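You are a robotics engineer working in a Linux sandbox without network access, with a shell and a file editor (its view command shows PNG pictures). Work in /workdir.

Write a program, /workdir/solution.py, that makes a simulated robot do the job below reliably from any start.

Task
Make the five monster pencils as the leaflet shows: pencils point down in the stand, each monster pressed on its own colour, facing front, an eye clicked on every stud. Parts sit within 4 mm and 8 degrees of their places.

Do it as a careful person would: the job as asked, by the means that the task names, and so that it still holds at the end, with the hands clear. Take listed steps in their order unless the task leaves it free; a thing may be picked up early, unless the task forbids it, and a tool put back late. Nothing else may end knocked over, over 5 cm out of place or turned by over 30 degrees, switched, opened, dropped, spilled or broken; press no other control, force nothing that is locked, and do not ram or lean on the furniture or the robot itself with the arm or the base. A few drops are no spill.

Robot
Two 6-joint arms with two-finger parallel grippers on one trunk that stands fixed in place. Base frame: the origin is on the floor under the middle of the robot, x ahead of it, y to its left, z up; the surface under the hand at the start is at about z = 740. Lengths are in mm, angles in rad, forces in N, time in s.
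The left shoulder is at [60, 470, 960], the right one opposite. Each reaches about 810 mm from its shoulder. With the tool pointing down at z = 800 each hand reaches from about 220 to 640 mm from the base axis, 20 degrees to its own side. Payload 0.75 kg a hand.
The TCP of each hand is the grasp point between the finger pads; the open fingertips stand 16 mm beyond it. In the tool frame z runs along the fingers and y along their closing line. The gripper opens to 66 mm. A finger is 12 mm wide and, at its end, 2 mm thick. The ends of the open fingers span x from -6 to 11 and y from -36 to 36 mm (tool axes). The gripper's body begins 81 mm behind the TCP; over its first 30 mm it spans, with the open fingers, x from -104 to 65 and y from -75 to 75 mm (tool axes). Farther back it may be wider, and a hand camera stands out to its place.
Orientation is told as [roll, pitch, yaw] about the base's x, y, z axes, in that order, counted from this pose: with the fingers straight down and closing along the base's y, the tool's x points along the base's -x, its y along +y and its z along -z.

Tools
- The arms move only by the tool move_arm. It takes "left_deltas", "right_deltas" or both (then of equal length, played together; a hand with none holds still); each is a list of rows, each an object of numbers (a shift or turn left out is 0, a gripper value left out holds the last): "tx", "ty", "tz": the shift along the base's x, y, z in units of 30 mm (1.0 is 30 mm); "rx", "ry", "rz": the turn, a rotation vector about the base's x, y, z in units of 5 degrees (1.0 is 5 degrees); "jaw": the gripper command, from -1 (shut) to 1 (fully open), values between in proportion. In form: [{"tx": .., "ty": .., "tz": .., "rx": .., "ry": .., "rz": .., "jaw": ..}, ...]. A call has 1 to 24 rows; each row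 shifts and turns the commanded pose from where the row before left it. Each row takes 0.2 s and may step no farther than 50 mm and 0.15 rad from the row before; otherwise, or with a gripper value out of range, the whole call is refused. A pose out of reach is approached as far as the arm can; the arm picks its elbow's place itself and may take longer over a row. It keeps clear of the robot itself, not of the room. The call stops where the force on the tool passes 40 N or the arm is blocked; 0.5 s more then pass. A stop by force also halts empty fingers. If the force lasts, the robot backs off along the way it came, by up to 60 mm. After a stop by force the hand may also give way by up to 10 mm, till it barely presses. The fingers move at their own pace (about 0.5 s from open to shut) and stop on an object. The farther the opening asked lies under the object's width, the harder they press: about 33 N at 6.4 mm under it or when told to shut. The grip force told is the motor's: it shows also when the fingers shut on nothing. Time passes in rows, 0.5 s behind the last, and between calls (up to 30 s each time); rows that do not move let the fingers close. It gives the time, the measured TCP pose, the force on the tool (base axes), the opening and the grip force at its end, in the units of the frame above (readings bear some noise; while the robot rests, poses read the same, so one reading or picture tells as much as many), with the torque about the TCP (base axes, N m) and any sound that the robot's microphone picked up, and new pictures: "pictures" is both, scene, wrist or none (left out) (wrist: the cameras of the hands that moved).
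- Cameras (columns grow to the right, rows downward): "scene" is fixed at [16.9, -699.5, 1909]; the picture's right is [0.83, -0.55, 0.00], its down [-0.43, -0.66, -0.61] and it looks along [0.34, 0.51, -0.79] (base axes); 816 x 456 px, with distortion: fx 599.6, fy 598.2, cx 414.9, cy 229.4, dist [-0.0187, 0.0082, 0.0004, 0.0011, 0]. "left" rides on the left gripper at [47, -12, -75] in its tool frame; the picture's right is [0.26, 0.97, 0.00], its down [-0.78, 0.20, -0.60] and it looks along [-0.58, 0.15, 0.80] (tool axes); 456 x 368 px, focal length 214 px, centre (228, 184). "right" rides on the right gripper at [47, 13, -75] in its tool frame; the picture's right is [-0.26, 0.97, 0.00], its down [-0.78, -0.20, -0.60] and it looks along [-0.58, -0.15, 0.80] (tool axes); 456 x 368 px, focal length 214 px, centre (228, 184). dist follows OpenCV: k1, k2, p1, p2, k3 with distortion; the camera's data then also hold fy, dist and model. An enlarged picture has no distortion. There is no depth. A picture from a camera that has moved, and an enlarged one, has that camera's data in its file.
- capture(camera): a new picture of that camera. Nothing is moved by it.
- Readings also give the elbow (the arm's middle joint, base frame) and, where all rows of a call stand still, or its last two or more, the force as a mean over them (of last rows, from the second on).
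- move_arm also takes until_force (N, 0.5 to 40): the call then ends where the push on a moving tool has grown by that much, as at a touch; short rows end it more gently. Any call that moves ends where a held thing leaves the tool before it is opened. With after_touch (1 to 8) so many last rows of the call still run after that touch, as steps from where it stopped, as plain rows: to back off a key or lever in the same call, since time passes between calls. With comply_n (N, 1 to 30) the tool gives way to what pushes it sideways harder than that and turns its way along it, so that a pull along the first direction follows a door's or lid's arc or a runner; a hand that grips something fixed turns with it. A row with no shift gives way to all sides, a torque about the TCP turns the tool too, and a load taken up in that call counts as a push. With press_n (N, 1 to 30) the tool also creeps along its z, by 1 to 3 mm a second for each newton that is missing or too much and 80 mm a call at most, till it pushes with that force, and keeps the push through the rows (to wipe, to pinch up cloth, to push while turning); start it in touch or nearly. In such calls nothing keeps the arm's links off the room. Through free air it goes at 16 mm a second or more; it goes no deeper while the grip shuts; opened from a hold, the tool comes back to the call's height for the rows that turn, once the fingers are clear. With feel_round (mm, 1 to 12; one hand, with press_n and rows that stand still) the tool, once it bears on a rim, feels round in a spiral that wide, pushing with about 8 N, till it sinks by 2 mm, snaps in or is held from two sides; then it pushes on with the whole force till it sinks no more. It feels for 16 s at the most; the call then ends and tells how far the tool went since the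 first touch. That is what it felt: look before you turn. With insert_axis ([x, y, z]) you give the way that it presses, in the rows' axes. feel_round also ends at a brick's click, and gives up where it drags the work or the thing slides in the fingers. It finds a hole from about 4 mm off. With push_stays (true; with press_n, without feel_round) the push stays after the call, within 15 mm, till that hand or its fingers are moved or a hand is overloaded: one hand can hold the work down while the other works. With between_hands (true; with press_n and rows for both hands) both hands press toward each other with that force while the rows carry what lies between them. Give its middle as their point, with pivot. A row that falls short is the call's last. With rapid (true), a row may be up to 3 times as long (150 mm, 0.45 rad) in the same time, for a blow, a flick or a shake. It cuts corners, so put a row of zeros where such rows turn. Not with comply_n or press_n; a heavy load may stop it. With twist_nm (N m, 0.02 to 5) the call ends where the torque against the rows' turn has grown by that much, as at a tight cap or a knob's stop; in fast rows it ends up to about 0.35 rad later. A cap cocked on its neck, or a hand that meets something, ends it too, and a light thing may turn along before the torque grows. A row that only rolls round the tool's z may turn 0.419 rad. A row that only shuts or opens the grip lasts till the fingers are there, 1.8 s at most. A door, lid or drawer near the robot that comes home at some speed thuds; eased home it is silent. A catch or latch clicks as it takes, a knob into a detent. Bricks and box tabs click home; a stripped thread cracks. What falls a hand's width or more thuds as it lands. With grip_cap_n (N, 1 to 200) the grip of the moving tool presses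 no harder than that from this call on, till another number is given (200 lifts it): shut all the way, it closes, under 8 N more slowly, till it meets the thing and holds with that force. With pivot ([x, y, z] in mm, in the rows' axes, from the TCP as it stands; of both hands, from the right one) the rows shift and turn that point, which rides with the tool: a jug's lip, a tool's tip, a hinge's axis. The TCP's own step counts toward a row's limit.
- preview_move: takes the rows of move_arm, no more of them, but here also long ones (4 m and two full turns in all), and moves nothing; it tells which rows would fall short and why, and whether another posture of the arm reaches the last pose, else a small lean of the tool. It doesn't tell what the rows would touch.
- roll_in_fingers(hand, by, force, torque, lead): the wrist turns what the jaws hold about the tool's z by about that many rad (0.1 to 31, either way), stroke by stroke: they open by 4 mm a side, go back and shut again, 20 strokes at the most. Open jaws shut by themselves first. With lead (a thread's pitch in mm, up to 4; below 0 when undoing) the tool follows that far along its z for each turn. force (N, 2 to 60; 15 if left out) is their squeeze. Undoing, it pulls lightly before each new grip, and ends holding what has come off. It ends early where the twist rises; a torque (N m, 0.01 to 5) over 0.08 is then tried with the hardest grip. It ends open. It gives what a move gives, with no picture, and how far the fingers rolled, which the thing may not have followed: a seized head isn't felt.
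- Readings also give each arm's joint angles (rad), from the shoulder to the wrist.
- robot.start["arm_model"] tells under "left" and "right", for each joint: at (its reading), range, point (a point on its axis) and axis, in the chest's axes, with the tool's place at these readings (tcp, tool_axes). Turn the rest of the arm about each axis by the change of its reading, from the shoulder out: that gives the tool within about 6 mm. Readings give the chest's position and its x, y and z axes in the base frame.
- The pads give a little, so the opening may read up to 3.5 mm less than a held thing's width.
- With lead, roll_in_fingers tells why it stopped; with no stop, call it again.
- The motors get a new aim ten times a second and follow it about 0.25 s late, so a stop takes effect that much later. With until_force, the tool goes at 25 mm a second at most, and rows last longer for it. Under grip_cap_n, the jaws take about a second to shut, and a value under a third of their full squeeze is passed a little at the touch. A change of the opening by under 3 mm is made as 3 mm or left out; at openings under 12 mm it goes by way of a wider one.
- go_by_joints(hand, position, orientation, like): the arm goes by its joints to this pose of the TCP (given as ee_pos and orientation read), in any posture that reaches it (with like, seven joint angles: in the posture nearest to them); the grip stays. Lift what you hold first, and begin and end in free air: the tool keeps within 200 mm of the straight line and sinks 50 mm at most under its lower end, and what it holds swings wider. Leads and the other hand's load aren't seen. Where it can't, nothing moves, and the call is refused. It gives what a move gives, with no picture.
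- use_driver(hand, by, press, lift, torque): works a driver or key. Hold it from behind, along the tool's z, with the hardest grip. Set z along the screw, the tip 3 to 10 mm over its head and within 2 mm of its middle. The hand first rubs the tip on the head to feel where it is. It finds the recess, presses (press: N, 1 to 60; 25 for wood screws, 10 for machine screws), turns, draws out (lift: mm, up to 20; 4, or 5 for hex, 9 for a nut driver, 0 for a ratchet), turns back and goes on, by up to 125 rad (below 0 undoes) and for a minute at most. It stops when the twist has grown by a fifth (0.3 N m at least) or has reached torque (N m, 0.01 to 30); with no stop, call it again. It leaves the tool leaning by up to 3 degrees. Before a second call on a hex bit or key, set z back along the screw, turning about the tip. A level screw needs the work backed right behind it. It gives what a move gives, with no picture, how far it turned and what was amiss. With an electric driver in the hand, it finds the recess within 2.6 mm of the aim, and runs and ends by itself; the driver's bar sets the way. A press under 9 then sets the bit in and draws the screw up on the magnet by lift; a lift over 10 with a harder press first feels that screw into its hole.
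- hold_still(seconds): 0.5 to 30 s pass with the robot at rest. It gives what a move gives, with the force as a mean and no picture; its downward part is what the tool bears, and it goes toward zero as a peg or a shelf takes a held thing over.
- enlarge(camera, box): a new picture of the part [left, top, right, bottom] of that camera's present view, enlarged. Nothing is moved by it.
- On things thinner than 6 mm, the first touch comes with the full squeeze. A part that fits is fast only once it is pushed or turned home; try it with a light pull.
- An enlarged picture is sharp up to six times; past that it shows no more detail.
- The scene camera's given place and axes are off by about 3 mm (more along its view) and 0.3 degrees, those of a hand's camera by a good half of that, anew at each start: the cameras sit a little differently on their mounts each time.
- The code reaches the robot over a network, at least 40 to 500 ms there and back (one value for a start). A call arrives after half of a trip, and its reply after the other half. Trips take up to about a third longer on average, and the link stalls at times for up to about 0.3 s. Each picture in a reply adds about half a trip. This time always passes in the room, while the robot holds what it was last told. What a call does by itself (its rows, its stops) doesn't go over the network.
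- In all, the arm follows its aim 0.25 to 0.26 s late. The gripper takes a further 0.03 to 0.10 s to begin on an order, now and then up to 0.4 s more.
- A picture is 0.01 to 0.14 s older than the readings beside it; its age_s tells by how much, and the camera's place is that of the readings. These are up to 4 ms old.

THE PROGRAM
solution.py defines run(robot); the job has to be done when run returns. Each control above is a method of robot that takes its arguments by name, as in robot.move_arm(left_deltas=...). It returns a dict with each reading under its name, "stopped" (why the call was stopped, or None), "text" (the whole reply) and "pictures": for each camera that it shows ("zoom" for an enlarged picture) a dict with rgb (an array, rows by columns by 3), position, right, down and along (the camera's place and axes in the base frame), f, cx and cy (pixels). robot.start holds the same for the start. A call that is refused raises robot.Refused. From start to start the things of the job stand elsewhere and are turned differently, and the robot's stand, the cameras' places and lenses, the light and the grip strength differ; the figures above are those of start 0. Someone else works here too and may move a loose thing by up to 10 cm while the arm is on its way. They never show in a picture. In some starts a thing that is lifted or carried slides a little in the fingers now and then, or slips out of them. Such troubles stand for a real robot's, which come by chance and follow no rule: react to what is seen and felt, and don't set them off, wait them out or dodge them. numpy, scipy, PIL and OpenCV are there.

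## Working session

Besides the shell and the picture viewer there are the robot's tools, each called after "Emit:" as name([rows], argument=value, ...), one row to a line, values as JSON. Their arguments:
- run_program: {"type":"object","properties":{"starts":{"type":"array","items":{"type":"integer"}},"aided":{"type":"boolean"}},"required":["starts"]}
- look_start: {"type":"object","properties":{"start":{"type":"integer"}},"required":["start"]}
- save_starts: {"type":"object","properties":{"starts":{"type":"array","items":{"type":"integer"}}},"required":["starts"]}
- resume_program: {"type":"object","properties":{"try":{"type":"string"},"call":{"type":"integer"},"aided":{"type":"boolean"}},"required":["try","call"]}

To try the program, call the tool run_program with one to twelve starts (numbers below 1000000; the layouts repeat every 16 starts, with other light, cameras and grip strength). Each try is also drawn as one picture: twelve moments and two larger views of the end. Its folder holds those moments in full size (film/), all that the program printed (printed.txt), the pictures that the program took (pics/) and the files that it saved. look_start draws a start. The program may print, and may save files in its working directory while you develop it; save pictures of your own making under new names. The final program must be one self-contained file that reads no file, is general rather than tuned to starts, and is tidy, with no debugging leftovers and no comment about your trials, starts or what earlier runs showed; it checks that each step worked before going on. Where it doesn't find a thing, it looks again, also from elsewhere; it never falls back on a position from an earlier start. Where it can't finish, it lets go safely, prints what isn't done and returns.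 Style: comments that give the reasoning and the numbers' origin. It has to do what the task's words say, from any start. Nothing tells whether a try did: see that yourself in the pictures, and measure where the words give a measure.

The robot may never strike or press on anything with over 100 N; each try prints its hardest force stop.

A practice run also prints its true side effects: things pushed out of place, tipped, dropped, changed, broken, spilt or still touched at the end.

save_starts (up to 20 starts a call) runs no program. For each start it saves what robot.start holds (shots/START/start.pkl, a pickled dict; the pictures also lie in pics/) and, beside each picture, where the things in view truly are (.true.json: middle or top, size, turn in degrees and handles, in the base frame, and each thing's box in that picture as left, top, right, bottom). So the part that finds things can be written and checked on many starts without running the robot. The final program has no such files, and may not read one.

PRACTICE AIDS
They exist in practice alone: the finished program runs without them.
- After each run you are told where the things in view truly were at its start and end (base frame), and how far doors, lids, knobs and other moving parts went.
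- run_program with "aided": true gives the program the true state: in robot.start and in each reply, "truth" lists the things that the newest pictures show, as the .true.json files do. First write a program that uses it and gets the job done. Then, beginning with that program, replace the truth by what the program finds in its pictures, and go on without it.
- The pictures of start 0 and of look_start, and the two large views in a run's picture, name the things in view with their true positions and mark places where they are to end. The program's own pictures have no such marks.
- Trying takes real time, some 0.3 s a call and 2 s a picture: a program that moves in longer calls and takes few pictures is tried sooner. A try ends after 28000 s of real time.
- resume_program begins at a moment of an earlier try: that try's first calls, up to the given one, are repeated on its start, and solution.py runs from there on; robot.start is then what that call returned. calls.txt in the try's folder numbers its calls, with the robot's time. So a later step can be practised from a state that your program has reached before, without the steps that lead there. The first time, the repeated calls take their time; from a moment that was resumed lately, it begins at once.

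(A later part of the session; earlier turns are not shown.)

```bash
cd /workdir; wc -l src/*.py solution.py; cat src/j_look.py
```

```text
   112 src/a_geo.py
   511 src/b_arm.py
   107 src/c_cal.py
   180 src/d_see.py
   111 src/e_find.py
   178 src/f_close.py
    98 src/g_world.py
   171 src/h_plan.py
   130 src/i_survey.py
   327 src/j_look.py
   527 src/k_job.py
   103 src/l_run.py
    33 src/s_dev.py
    10 src/t_1.py
    17 src/t_10.py
    53 src/t_11.py
    51 src/t_12.py
    33 src/t_2.py
    17 src/t_3.py
     9 src/t_4.py
    46 src/t_5.py
    18 src/t_6.py
    24 src/t_7.py
    14 src/t_8.py
    46 src/t_9.py
    17 src/t_cal.py
    13 src/t_close.py
  2458 solution.py
  5414 total
# ---------------------------------------------------------------- looking closely

def toward(azimuth, weight=1., most=np.pi):
    """A wish that the line of sight heads this way, within `most`; 40 degrees off costs `weight`."""
    def wish(sight):
        off = np.abs(wrap(heading(sight) - azimuth))
        return np.where(off <= most, weight * (off / 0.7) ** 2, np.inf)
    return wish


def athwart(line):
    """A wish that it heads across this line: 50 degrees or more from it, and 32 at least."""
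    def wish(sight):
        apart = np.abs(np.sin(heading(sight) - heading(line)))
        return np.where(apart > 0.53, 2 * ramp(apart, 0.77, 0.53) ** 2, np.inf)
    return wish


def anyhow(_):
    return 0.


def face(rig, target, rises, wish, parts, heights=()):
    """Bring a free hand's camera to face the target, which lies in these parts. Gives the arm.

    The picture also shows the points at `heights` over the target. The hand stays higher than a
    monster on the mat, in case someone has moved one.
    """
    choices, low = [], solid([600, 0, rig.world.level], (600, 1500, 40))
    for arm in rig.arms:
        other = rig.other(arm)
        if not arm.held:
            busy = other.solids(None if other.held else PARKED)
            hidden_by, keep_off = rig.world.solids(parts) + busy, rig.world.solids() + busy + [low]
            choices.append((arm, *vantage(arm, target + np.outer((0, *heights), UP), rises, wish, hidden_by, keep_off)))
    arm, q, _ = min(choices, key=lambda choice: choice[2])
    log('  face', arm.name, target, _)  #dev
    if q is None:
        raise Unseen('no hand can get a look at %s' % target.round())
    other = rig.other(arm)
    if not other.held:
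        other.park()
    arm.travel(q, hold=2, jaw=OPEN)
    return arm


def inspect_pencil(view, pencil, across):
    """Bring a pencil's line up to date, in the plane that it spans with `across`."""
    across = unit(across - pencil.axes[:, 2] * (across @ pencil.axes[:, 2]))
    sheet = Mosaic([view], pencil.place, (115, 45), 1, (pencil.axes[:, 2], across))
    middle, way, score = find_line(sheet, pencil.colour, np.arange(-24, 25, 2.))
    along = (middle - pencil.place) @ way
    log('   pencil line', pencil.axes.T @ (middle - pencil.place), np.degrees(way @ across), score)  #dev
    if score < 0.12:
        raise Missing('the %s is not where it was' % pencil)
    pencil.move(middle - along * way, rotation(np.cross(pencil.axes[:, 2], way)) @ pencil.axes)


def from_above(sight):
    return 3 + 3 * sight[:, 2]


def inspect_monster(rig, monster):
    """Find a standing monster's pose from two sides: its place by its studs, its turn by its mouth.

    On its pencil it leans by some degrees, which the shaft shows; the mouth would seem turned by that.
    """
    colour, own = monster.colour, [monster, *monster.eyes.values(), rig.world.pencils[monster.colour]]
    upright = rig.world.pencil_top(colour) if monster.placed else monster.place     # it may have swung over
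    monster.move(np.r_[(monster.place + upright)[:2] / 2, upright[2]], turn(2, heading(monster.axes[:, 0])))
    top = monster.place + FLANGE * UP
    above = face(rig, top, (-70, -62, -54), from_above, own).zoom(top, 54)
    first, angle = sight_crown(above, monster, top, 22, np.radians(np.arange(-90, 90, 4)))
    if first.score < 0.22:
        log('   above', first.score)  #dev
        raise (Trouble if monster.placed else Missing)('the %s is not where it was' % monster)
    top = first.at_height(top[2])
    monster.move(top - FLANGE * UP, turn(2, angle * (not monster.placed or abs(angle) < 0.6)) @ monster.axes)
    observer = face(rig, monster.place, (-36, -28, -20), toward(heading(monster.axes[:, 0])), own, (26, -38))
    front = observer.zoom(monster.place - 5 * UP + 8 * bool(monster.eyes) * UP, 62)
    second, _ = sight_crown(front, monster, top, 9)
    top, miss = meeting([first, second])
    top, axes = second.nearest(top), np.eye(3)      # the two hands may disagree by some mm
    higher = EYE_HEIGHT * len(monster.eyes) / len(studs_of(colour))     # where eyes were seen instead of studs
    if monster.placed:
        shaft = sight_shaft(front, colour, top - 68 * UP, 10)
        if shaft.score < 0.2:
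            log('   shaft', shaft.score)  #dev
            raise Trouble('the %s is not on its pencil' % monster)
        axes = rotation(np.cross(UP, unit(top + higher * UP - shaft.point)))
    place = top + higher * UP - (FLANGE + higher) * axes[:, 2]
    angle, plain = face_turn(front, colour, place, axes)
    log('   monster', place, np.degrees(angle), 'pair', np.degrees(heading(monster.axes[:, 0])), 'scores', first.score, second.score, plain, 'miss', miss, 'lean', np.degrees(axes[:2, 2]), true(rig, 'monster', place))  #dev
    if second.score < 0.18 or miss > 4 or plain < 0.12 or abs(place[2] - monster.place[2]) > 9:
        raise Trouble('the %s is not as it should be' % monster)
    monster.move(place, turn(2, angle))
    return above


def inspect_eye(rig, eye):
    """Find an upright eye's pose by its ball and its pupil, from above."""
    above = face(rig, eye.place, (-75, -67, -59), from_above, [eye]).zoom(eye.place, 36)
    pupil = sight_pupil(above, eye.place + eye.axes @ PUPIL, 12)
    ball = sight_ball(above, pupil.at_height(eye.place[2] + PUPIL[2]) - PUPIL[2] * UP, 13)
    place = ball.at_height(eye.place[2])
    back = place - pupil.at_height(eye.place[2] + PUPIL[2])
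    log('   eye', place, np.degrees(heading(back)), 'scores', ball.score, pupil.score, norm(back[:2]), true(rig, 'eye', place))  #dev
    if ball.score < 0.18 or pupil.score < 0.25 or abs(norm(back[:2]) + PUPIL[0]) > 1.8:
        raise Missing('the eye is not where it was')
    eye.move(place, turn(2, heading(back)))


def look_round(rig, part, rises, half):
    """Close-ups of a part on the mat from three sides."""
    return [face(rig, part.place, rises, toward(azimuth, 2), [part]).zoom(part.place, half) for azimuth in (2.1, 0, -2.1)]


def search_eye(rig, eye):
    """Find roughly how an eye rests: by its pupil, its smooth collar and that collar's edge beside the ball.

    One grip can roll it by 72 degrees, so no more is noted; what is left shows at the next search.
    """
    yaws, pitches, rolls = np.radians(combinations(np.arange(0, 360, 10), np.arange(0, 181, 12), np.arange(0, 360, 10)))
    turned = turn(2, yaws) @ turn(1, pitches) @ turn(2, rolls)
    pupils, collars = turned[None] @ PUPIL, -9 * turned[None, :, :, 2]
    rims, scores = np.moveaxis(turned @ cylinder(7, -EYE_HEIGHT, 0)[:24].T, 2, 0), np.zeros(len(turned))
    for view in look_round(rig, eye, (-48, -38), 44):
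        ball = sight_ball(view, eye.place, 22)
        if ball.score > 0.18:
            eye.move(ball.at_height(eye.place[2]), eye.axes)
            patch = Patch(view, eye.place, 20)
            (shade, ribs, _), far = grooves(patch), norm(patch.at, axis=2)
            ribs, black = patch.blur(ribs, 0.5), np.maximum(pupil_score(patch), 0)
            smooth = (ramp(ribs, np.percentile(ribs[far < 8.5], 70) + 1e-3, 0) - 0.35) * (far < 8.5) * (patch.grey < 248)
            for image, points in (patch.blur(black, 1.5), pupils), (patch.blur(smooth, 3) / 2, collars):
                scores += (patch.shown_at(image, eye.place + points) * (points @ patch.sight < 3))[0]   # unless behind the ball
            edge = ramp(norm(np.gradient(patch.blur(shade, 0.3), patch.step), axis=0), 0.03, 0.15)
            beside = (far > 10.2) & (cv2.erode(patch.grey, np.ones((15, 15))) > 0.3 * np.median(patch.grey))     # not the pupil's
            edge = (edge - edge[(far > 10.2) & (far < 12)].mean()) * beside
            scores += 0.8 * patch.shown_at(patch.blur(edge, 0.5), eye.place + rims).mean(0)
        log('   fallen?', ball.score, eye.place, scores.max(), np.degrees([yaws, pitches, rolls])[:, scores.argmax()], true(rig, 'eye', eye.place))  #dev
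    best = np.argmax(scores + 0.1 * (pitches == 0))       # in doubt it stands
    if scores[best] < 0.15:
        rig.world.blanks.append(eye.place)
        raise Missing('the eye is not where it was')
    eye.move(eye.place, turn(2, yaws[best]) @ turn(1, min(pitches[best], 1.25)) @ turn(2, rolls[best]))


def search_monster(rig, monster):
    """Find roughly how a monster rests on the mat: its studs show whether it stands, or which way it lies.

    No hand can look at it from the stand's side, so that is where a mouth is that doesn't show.
    """
    level = rig.world.level
    seen = [sight_body(view, monster.colour, monster.place) for view in look_round(rig, monster, (-38, -30), 64)]
    middle, miss = meeting([body for body, _, _ in seen])
    ways = np.r_[[UP], turn(2, np.radians(np.arange(0, 360, 6)))[:, :, 0]]
    scores = sum(patch.shown_at(patch.blur(studs, 8), body.nearest(middle) + 24 * ways[None])[0] for body, patch, studs in seen)
    log('   fallen?', middle, miss, scores[0], scores.max(), np.degrees(heading(scores ** 2 @ ways)), true(rig, 'monster', middle))  #dev
    if miss > 6 or scores.max() < 0.02:
        raise Missing('the %s is not where it was' % monster)
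    if scores.max() > 1.5 * scores[0]:      # its middle is 15 high on its back, 23 on its side
        monster.move(np.r_[middle[:2], np.clip(middle[2] + 2, level + 15, level + 23)], lying(unit(scores[1:] ** 2 @ ways[1:])))
    else:
        faces = [face_turn(patch.view, monster.colour, body.point + 3 * UP, np.eye(3)) for body, patch, _ in seen]
        log('   faces', np.array(faces) * [57.3, 100])  #dev
        angle, plain = max(faces, key=lambda found: found[1])
        monster.move(np.r_[middle[:2], level - SOCKET], turn(2, angle if plain > 0.12 else np.pi))


def inspect_loose(rig, part):
    """Find a loose monster's or eye's pose. One that the survey left in doubt may have fallen or turned away."""
    search, inspect = (search_eye, inspect_eye) if part.kind == 'eye' else (search_monster, inspect_monster)
    searched = part.doubt > 0.4
    try:
        if searched:
            search(rig, part)
        if not part.awry():
            inspect(rig, part)
    except (Missing, Unseen) as trouble:
        rig.world.blanks += [part.place] * (part.kind == 'eye' and (not searched or isinstance(trouble, Unseen)))
        raise Missing(trouble) from trouble
    part.known, part.doubt = True, float(part.awry())


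def sight_twice(arm, p, R, guess, sight, reach):
    """Find a point with an arm's own camera: from beside a pose, then from about there, where it stays.

    The arms' errors, up to 7 mm between them, hardly change over so short a way. So what is
    measured like this at taking and again at placing fits together within a millimetre.
    """
    def look(sideways, expected):
        shifts = np.transpose(combinations(np.arange(-54, 37, 6), sideways, (0, -8, -16, -28, -44, -62)))
        q, seen = arm.joints(p + shifts @ R.T, R), (expected - p) @ R - shifts
        steep = -unit(seen - arm.mount[0]) @ R[2]
        cost = (arm.strain(q) + np.abs(shifts) @ [1 / 40, -1 / 30, 1 / 25] + 3 * ramp(steep, 0.5, 0.2) ** 2
                + 24 * ramp(arm.outlook(seen), 24, -16) ** 2 + 9 * ramp(arm.clearance(q, arm.obstacles()), 14, 2) ** 2)
        best = np.argmin(cost + arm.rig.whim(len(q)))
        log('   look', shifts[best], arm.outlook(seen)[best], steep[best], arm.clearance(q[best], arm.obstacles()), cost[best])  #dev
        arm.travel(q[best], hold=2)
        return sight(arm.zoom(expected, reach + 24), expected, reach), shifts[best, 1]

    first, side = look((60, -60, 50, -50, 40, -40), guess)
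    if first.score < 0.3:
        first = max(first, look(np.copysign([60, 50, 40], -side), guess)[0], key=lambda sighting: sighting.score)
    second, _ = look((0,), first.point if first.score > 0.22 else guess)
    point, miss = meeting([first, second])
    log('   twice', point, 'd', point - guess, 'miss', miss, 'scores', first.score, second.score)  #dev
    if miss > 1 or abs(point[2] - guess[2]) > 8 or min(first.score, second.score) < 0.22:
        raise Trouble('the thing at %s is not as expected' % guess.round())
    return point


def sight_hole(arm, pencil):
    """Measure a held pencil and its hole with the other hand's camera. Gives the hole.

    A picture tells exactly how far left or right of the hole the pencil is, wherever its camera
    truly stands. So a second one, from another side if that can be had, settles the rest.
    """
    rig, hole = arm.rig, arm.rig.world.hole(pencil.colour)
    across, sight = pencil.axes[:, 0], None     # the pads keep the pencil in the plane between them
    for _ in range(2):
        try:
            observer = face(rig, hole + 55 * UP, (-35, -25), athwart(across), [pencil], (-55, 40, 80))
        except Unseen:
            if sight is None:
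                raise
            break
        view = rig.kept(observer.view(observer.picture()))  #dev
        #final view = observer.view(observer.picture())
        inspect_pencil(view, pencil, across)
        arm.hold(pencil)
        top = Mosaic([view], hole, 22, 0.5)
        dark = 1 - top.ring(top.grey, 0, 5.4) / (top.ring(top.grey, 7.2, 10) + 1)
        seen, score = top.best(top.blur(dark, 0.7) * (norm(top.at, axis=2) < 12))
        log('   hole', seen - hole, score)  #dev
        if score < 0.2:
            raise Missing('the hole for the %s is not where it was' % pencil)
        normal = np.cross(UP, seen - view.place)
        hole = seen if sight is None else hole + across * ((seen - hole) @ normal) / (across @ normal)
        across = sight = unit(np.cross(normal, UP))
        if arm.clearance(arm.q, observer.solids())[0] < 0: log('   OVERLAP')  #dev
    log('   pencil in grip', arm.grip.at, np.degrees(arm.grip.axes[1, 2]), hole - rig.world.hole(pencil.colour))  #dev
    return hole


def sight_socket(arm, pencil):
    """Measure a held monster against the pencil just under it, with the other hand's camera.

    The soft body may sit 3 off between the pads, and the socket forgives 1. Each level view
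    tells how far left or right of the pencil it is; the grip is corrected by that.
    """
    rig, monster, wish = arm.rig, arm.held, anyhow
    lines, misses = [[0.25, 0, 0], [0, 0.25, 0], UP], [0., 0., 0.]      # what no view tells stays as it was
    neck = pencil.place + (PENCIL_LENGTH / 2 - 7) * pencil.axes[:, 2]
    for _ in range(2):
        try:
            view = face(rig, neck + 17 * UP, (-4, 4, 12), wish, [monster, pencil], (22, -22)).zoom(neck + 24 * UP, 38)
        except Unseen:
            break
        socket, foot = monster.place + SOCKET * monster.axes[:, 2], sight_foot(view, monster)
        shaft = sight_shaft(view, pencil.colour, neck + foot.point - socket, 5)
        across, wish = unit(np.cross(socket - view.place, UP)), athwart(socket - view.place)
        log('   socket', across * 10, (foot.point - socket - shaft.point + neck) @ across, 'frames', shaft.point - neck, 'gap', socket[2] - neck[2] - 7, 'scores', foot.score, shaft.score)  #dev
        pickle.dump((monster.colour, socket, monster.place, monster.axes, neck, tuple(foot), tuple(shaft), view.__dict__), open('peeks.pkl', 'ab'))  #dev
        if foot.score > 0.8 and shaft.score > 0.3:
            lines.append(across)
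            misses.append((foot.point - socket - shaft.point + neck) @ across)
    miss = np.linalg.lstsq(lines, misses, rcond=None)[0]
    log('   socket is off by', miss, 'tool', arm.pose()[1].T @ miss)  #dev
    monster.move(monster.place + miss, monster.axes)
    arm.hold(monster)
    rig.other(arm).park()


def sight_turned(observer, monster):
    """By how much a monster on its pencil has turned since its last look; zero if that isn't plain."""
    view = observer.zoom(monster.place - 30 * UP, 60)
    high, low = (sight_shaft(view, monster.colour, monster.place - deep * UP, 12) for deep in (43, 80))
    axes = rotation(np.cross(UP, unit(high.point - low.point)))
    angle, plain = face_turn(view, monster.colour, high.point + 43 * axes[:, 2], axes)
    turned = wrap(angle - heading(monster.axes[:, 0]))
    log('   turned', np.degrees(turned), 'monster', np.degrees(angle), 'scores', high.score, low.score, plain, true(observer.rig, 'monster', monster.place))  #dev
    return turned * (plain > 0.15 and min(high.score, low.score) > 0.3 and abs(turned) < 0.35)


def sight_lean(rig, monster):
    """How the pencil under a monster leans, as the level part of its direction; zero if that isn't plain.

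    From the front's left and its right, two points of the shaft each give a plane that it lies in.
    """
    colour, own, planes = monster.colour, [monster, rig.world.pencils[monster.colour]], []
    ends = np.array([monster.place - 45 * UP, rig.world.hole(colour) + 14 * UP])
    for azimuth in heading(rig.world.front()[:, 0]) + np.array([-0.7, 0.7]):
        try:
            observer = face(rig, ends.mean(0), (-24, -16, -8), toward(azimuth, 3), own, (33, -33))
        except Unseen:
            return np.zeros(3)
        view = observer.zoom(ends.mean(0), 54)
        high, low = (sight_shaft(view, colour, end, 15) for end in ends)
        log('   plane', np.degrees(heading(ends[0] - view.place)), norm(ends[0] - view.place), high.score, low.score)  #dev
        planes.append(unit(np.cross(high.point - view.place, low.point - view.place)) * (min(high.score, low.score) > 0.3))
    way = np.cross(*planes)
    log('   LEAN', np.degrees(way / way[2])[:2], 'M', ((way / way[2])[:2]) * (125 + 1.2 / norm((way / way[2])[:2])), true(rig, 'monster', monster.place))  #dev
    # The planes have to cross at 30 degrees or more, and the hole allows no lean over 6.
    return way / way[2] - UP if abs(way[2]) > max(0.5, 7 * norm(way[:2])) else np.zeros(3)


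class Imprint(Patch):
    """The fine grain of a part between the fingers, in the tool's axes: it shows whether the part slides."""

    def __init__(self, arm, at, kind):
        half = 14 if kind == 'eye' else 24
        super().__init__(View(arm.enlarged(at, half + 6), *arm.mount, arm.balance), at, half, half / 80)
        shade = np.log(self.grey + 20)
        grain = self.blur(shade, 0.8 * self.step) - self.blur(shade, 2.5 * self.step)
        self.grain = grain / (np.sqrt(self.blur(grain ** 2, 6 * self.step)) + 0.005)       # alike in sun and shade
        with open('imprints.pkl', 'ab') as f: pickle.dump((arm.rig.calls, kind, self.rgb.astype(np.uint8)), f)  #dev

    def since(self, earlier):
        """How far the part has moved across the line of sight; how alike it looks there, and where it was."""
        match = cv2.matchTemplate(self.grain, earlier.grain[40:-40, 40:-40], cv2.TM_CCOEFF_NORMED)
        _, alike, _, corner = cv2.minMaxLoc(match)
        log('   imprint', (np.array(corner) - 40) * self.step, alike, match[36:45, 36:45].max())  #dev
        return (np.array(corner) - 40) * self.step @ self.directions, alike, match[36:45, 36:45].max()
```

```bash
cd /workdir; ls runs/048_start259; tail -60 runs/048_start259/o.txt; diff /tmp/final_047.py solution.py | head -400
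```

```text
calls.txt
film
film.png
imprints.pkl
o.txt
over.pkl
over195.pkl
over245.pkl
over295.pkl
pics
printed.txt
solution.py
views.pkl
  found purple monster [ 557. -202.  797.] 0.98
  found orange monster [ 479. -316.  797.] 0.62
  found blue monster [ 563. -349.  797.] 0.97
  found red monster [ 560. -274.  797.] 0.98
  eyes [([322.0, -248.0], 0.53), ([321.0, -142.0], 0.53), ([377.0, -276.0], 0.52), ([322.0, -303.0], 0.52), ([376.0, -170.0], 0.52), ([378.0, -219.0], 0.51), ([323.0, -205.0], 0.5), ([391.0, -111.0], 0.41)] (array([ 340. , -313. ,  763.8]), np.float64(0.23677802085876465))
== green monster 694.2
  face right [329.  20. 776.] 0.58
  travel right [352.    7.4 838.9] 0 room 27.37
  face left [329.  20. 776.] 0.98
  travel right [ 308.1 -406.6 1049.2] 0 room 41.0
  travel left [262.6  31.1 830.9] 0 room 19.92
  face left [329.  20. 776.] 0.79
  travel left [351.5  36.9 835.5] 1 room 21.67
   fallen? [332.3  23.6 768.1] 3.13 0.34 0.34 -76.88 ([331.0, 22.0, 776.0], 179.0, 1)
   faces [[ 150.2   28.4]
 [  -9.7   30.5]
 [-109.    17.9]]
  face left [332.3  23.6 798. ] 0.42
  travel left [349.2  15.3 846.9] 1 room 35.56
  face left [335.4  23.3 776. ] 1.01
  travel left [270.1  46.1 828.6] 1 room 16.61
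   monster [334.6  24.4 773.1] -0.0 pair -9.74 scores 0.82 0.45 0.03 miss 0.59 lean [0. 0.] ([331.0, 22.0, 776.0], 179.0, 1)
TROUBLE the green monster is not as it should be
  travel left [350. 500. 980.] 0 room 29.62
  travel left [350. 370. 980.] 0 room 173.65
  travel left [410. 305. 980.] 0 room 177.89
  travel left [330. 130. 980.] 0 room 158.14
  travel left [350. 175. 980.] 0 room 163.38
  travel left [290. 240. 980.] 0 room 136.11
  travel left [410. 305. 980.] 0 room 147.36
  travel left [ 308.1  406.6 1049.2] 0 room 199.86
  travel right [ 350. -400.  980.] 0 room 173.65
  travel right [ 350. -270.  980.] 0 room 173.65
  travel right [ 410. -205.  980.] 0 room 161.63
  travel right [330. -30. 980.] 0 room 158.14
  travel right [350. -75. 980.] 0 room 165.08
  travel right [ 290. -140.  980.] 0 room 136.11
  travel right [ 410. -205.  980.] 0 room 146.01
  stand [474.  23. 805.] 0.49
   pencil green 0.3 2.77
   pencil green 0.19 1.63
  found green pencil [457.5 350.6 767. ] [10.   0.1  0. ] 0.3
   pencil purple 0.27 5.03
   pencil purple 0.11 3.36
  found purple pencil [459.  236.7 767. ] [10.   0.1  0. ] 0.27
   pencil orange 0.16 2.15
   pencil orange 0.12 1.42
  found orange pencil [458.5 386.6 767. ] [10.   0.1  0. ] 0.16
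   pencil blue 0.31 2.07
   pencil blue 0.14 1.55
  found blue pencil [457.5 312.8 767. ] [10.   0.1  0. ] 0.31
   pencil red 0.41 4.9
   pencil red 0.27 2.34
  found red pencil [458.5 274.6 767. ] [10.   0.1  0. ] 0.41
  found green monster [329.  23. 797.] 0.78
  found purple monster [ 557. -202.  797.] 0.97
  found orange monster [ 479. -316.  797.] 0.59
  found blue monster [ 560. -346.  797.] 0.97
  found red monster [ 560. -274.  797.] 0.97
  eyes [([322.0, -303.0], 0.55), ([322.0, -248.0], 0.54), ([376.0, -170.0], 0.52), ([321.0, -142.0], 0.51), ([377.0, -275.0], 0.51), ([323.0, -205.0], 0.5), ([378.0, -219.0], 0.5), ([391.0, -111.0], 0.39)] (array([ 339. , -264. ,  763.8]), np.float64(0.24454891681671143))
1202c1202,1207
<         return self.kind != 'pencil' and self.axes[2, 2] < 0.7
---
>         """Whether a monster or an eye is tilted by over 30 degrees."""
>         return self.kind != 'pencil' and self.axes[2, 2] < 0.87
> 
>     def awry(self):
>         """Whether it has to be set down anew before it can be measured: it has fallen, or its mouth can't be seen."""
>         return self.fallen() or self.kind == 'monster' and faces_away(self.axes)
1219a1225,1229
> def faces_away(axes):
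>     """Whether a standing monster with these axes is turned from the robot by over 130 degrees."""
>     return axes[0, 0] < -0.64
> 
> 
1361,1362c1371,1379
<     """The cost of taking a part where it is, for each arm and grip."""
<     return dislike(rig, part.kind) + efforts(rig, part.kind, part.place, part.axes, rig.world.solids([part]))
---
>     """The cost of taking a part where it is, for each arm and grip.
> 
>     A fallen one is gripped level and square to its axis, or a pad would meet its collar or studs first.
>     """
>     costs = dislike(rig, part.kind) + efforts(rig, part.kind, part.place, part.axes, rig.world.solids([part]))
>     if part.fallen():
>         across = unit(np.cross(UP, part.axes[:, 2])) @ part.axes
>         costs += 12 * (1 - (grips_for(part.kind)[0].axes[:, 1] @ across) ** 2)
>     return costs
1377c1394
<     The mat reaches 195 in front of the stand's middle.
---
>     The mat reaches 195 in front of the stand's middle. A monster's mouth has to stay in sight.
1384a1402
>     turned = [axes for axes in turn(2, np.radians(np.arange(-180, 180, 30))) if part.kind != 'monster' or not faces_away(axes)]
1386c1404
<              for spot in spots[room > min(45, room.max() - 8)] for axes in turn(2, np.radians(np.arange(-180, 180, 30)))]
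---
>              for spot in spots[room > min(45, room.max() - 8)] for axes in turned]
1412c1430
<     at_once = first + placing + (np.inf if part.fallen() else 0)      # a fallen part is stood up first
---
>     at_once = first + placing + (np.inf if part.awry() else 0)
1656c1674
<     """Find roughly how an eye rests, by its pupil and its smooth collar. One that has tipped lies on its face or back.
---
>     """Find roughly how an eye rests: by its pupil, its smooth collar and that collar's edge beside the ball.
1660,1662c1678,1681
<     yaws, pitches = combinations(np.radians(np.arange(0, 360, 6)), np.radians(np.arange(-156, 204, 12)))
<     turned = turn(2, yaws) @ turn(1, pitches)
<     scores, pupils, collars = np.zeros(len(turned)), turned[None] @ PUPIL, -9 * turned[None, :, :, 2]
---
>     yaws, pitches, rolls = np.radians(combinations(np.arange(0, 360, 10), np.arange(0, 181, 12), np.arange(0, 360, 10)))
>     turned = turn(2, yaws) @ turn(1, pitches) @ turn(2, rolls)
>     pupils, collars = turned[None] @ PUPIL, -9 * turned[None, :, :, 2]
>     rims, scores = np.moveaxis(turned @ cylinder(7, -EYE_HEIGHT, 0)[:24].T, 2, 0), np.zeros(len(turned))
1668,1670c1687,1689
<             ribs, on_ball = patch.blur(grooves(patch)[1], 0.5), (norm(patch.at, axis=2) < 8.5) & (patch.grey < 248)
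<             smooth = (ramp(ribs, np.percentile(ribs[norm(patch.at, axis=2) < 8.5], 70) + 1e-3, 0) - 0.35) * on_ball
<             black = np.maximum(pupil_score(patch), 0)
---
>             (shade, ribs, _), far = grooves(patch), norm(patch.at, axis=2)
>             ribs, black = patch.blur(ribs, 0.5), np.maximum(pupil_score(patch), 0)
>             smooth = (ramp(ribs, np.percentile(ribs[far < 8.5], 70) + 1e-3, 0) - 0.35) * (far < 8.5) * (patch.grey < 248)
1673c1692,1698
<     if scores.max() < 0.15:
---
>             edge = ramp(norm(np.gradient(patch.blur(shade, 0.3), patch.step), axis=0), 0.03, 0.15)
>             beside = (far > 10.2) & (cv2.erode(patch.grey, np.ones((15, 15))) > 0.3 * np.median(patch.grey))     # not the pupil's
>             edge = (edge - edge[(far > 10.2) & (far < 12)].mean()) * beside
>             scores += 0.8 * patch.shown_at(patch.blur(edge, 0.5), eye.place + rims).mean(0)
>     best = np.argmax(scores + 0.1 * (pitches == 0))       # in doubt it stands
>     if scores[best] < 0.15:
>         rig.world.blanks.append(eye.place)
1675c1700
<     eye.move(eye.place, turn(2, yaws[scores.argmax()]) @ turn(1, np.clip(pitches[scores.argmax()], -1.25, 1.25)))
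---
>     eye.move(eye.place, turn(2, yaws[best]) @ turn(1, min(pitches[best], 1.25)) @ turn(2, rolls[best]))
1679c1704,1707
<     """Find roughly how a monster rests on the mat: its studs show whether it stands, or which way it lies."""
---
>     """Find roughly how a monster rests on the mat: its studs show whether it stands, or which way it lies.
> 
>     No hand can look at it from the stand's side, so that is where a mouth is that doesn't show.
>     """
1691c1719,1720
<         monster.move(np.r_[middle[:2], level - SOCKET], turn(2, max(faces, key=lambda found: found[1])[0]))
---
>         angle, plain = max(faces, key=lambda found: found[1])
>         monster.move(np.r_[middle[:2], level - SOCKET], turn(2, angle if plain > 0.12 else np.pi))
1695c1724
<     """Find a loose monster's or eye's pose. One that the survey left in doubt may have fallen."""
---
>     """Find a loose monster's or eye's pose. One that the survey left in doubt may have fallen or turned away."""
1696a1726
>     searched = part.doubt > 0.4
1698c1728
<         if part.doubt > 0.4:
---
>         if searched:
1700c1730
<         if not part.fallen():
---
>         if not part.awry():
1703c1733
<         rig.world.blanks += [part.place] * (part.kind == 'eye')
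---
>         rig.world.blanks += [part.place] * (part.kind == 'eye' and (not searched or isinstance(trouble, Unseen)))
1705c1735
<     part.known, part.doubt = True, float(part.fallen())
---
>     part.known, part.doubt = True, float(part.awry())
2047a2078,2107
> def drag_clear(rig, monster):
>     """Drag a lying monster that no hand can grip by 45, toward open mat, with shut fingertips pressed on it.
> 
>     They bear 8 from its middle toward its studs, so that these swing toward the robot, as the grips need.
>     """
>     world, tip, solids = rig.world, np.array([2.5, 0, 16]), rig.world.solids([monster])
>     top = monster.place + 8 * monster.axes[:, 2] + (monster.place[2] - world.level) * UP
>     ways = turn(2, np.radians(np.arange(0, 360, 30)))[:, :, 0]
>     room = distance(monster.place + np.multiply.outer([22, 45], ways), solids[1:])
>     ahead = (world.holes[2] - monster.place - 45 * ways) @ world.front()[:, 0]      # the mat ends at 195
>     way = 45 * ways[np.argmin(ramp(room, 55, 10).sum(0) + 3 * ramp(ahead, 155, 185) + 0.3 * ways[:, 0]
>                               + (ways @ monster.axes[:, 2] < -0.7))]
>     azimuth, tilt = combinations(np.arange(-180, 180, 30.), (0, 15, 30))
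>     R = tool(azimuth, tilt)
>     holds = Grip(np.tile(tip, (len(R), 1)), np.swapaxes(R, 1, 2))
>     costs = np.array([tilt / 30 + sum(effort(arm, holds, at, np.eye(3), solids, 0) for at in (top, top + way))
>                       for arm in rig.arms])
>     if not np.isfinite(costs.min()):
>         raise Trouble('no hand can get at the %s' % monster)
>     side, index = np.unravel_index(costs.argmin(), costs.shape)
>     arm, R = rig.arms[side], R[index]
>     monster.known, rig.heard = False, ''
>     rig.other(arm).park()
>     arm.travel(arm.joints(top + LIFT * UP - R @ tip, R), jaw=0, hold=4)
>     touch_down(arm, tip, top, R, 10, 9, 3, 1.5)
>     arm.slide(arm.pose()[0] + way, R, step=4, hold=1)
>     arm.retreat(60 * UP)
>     monster.move(monster.place + 0.7 * way, monster.axes)       # it trails the fingers
> 
> 
2053c2113,2119
<         arm, grip, stop = choose(rig, part, placing)
---
>         try:
>             arm, grip, stop = choose(rig, part, placing)
>         except Trouble:
>             if part.kind != 'monster' or not part.fallen():
>                 raise
>             drag_clear(rig, part)
>             continue
```

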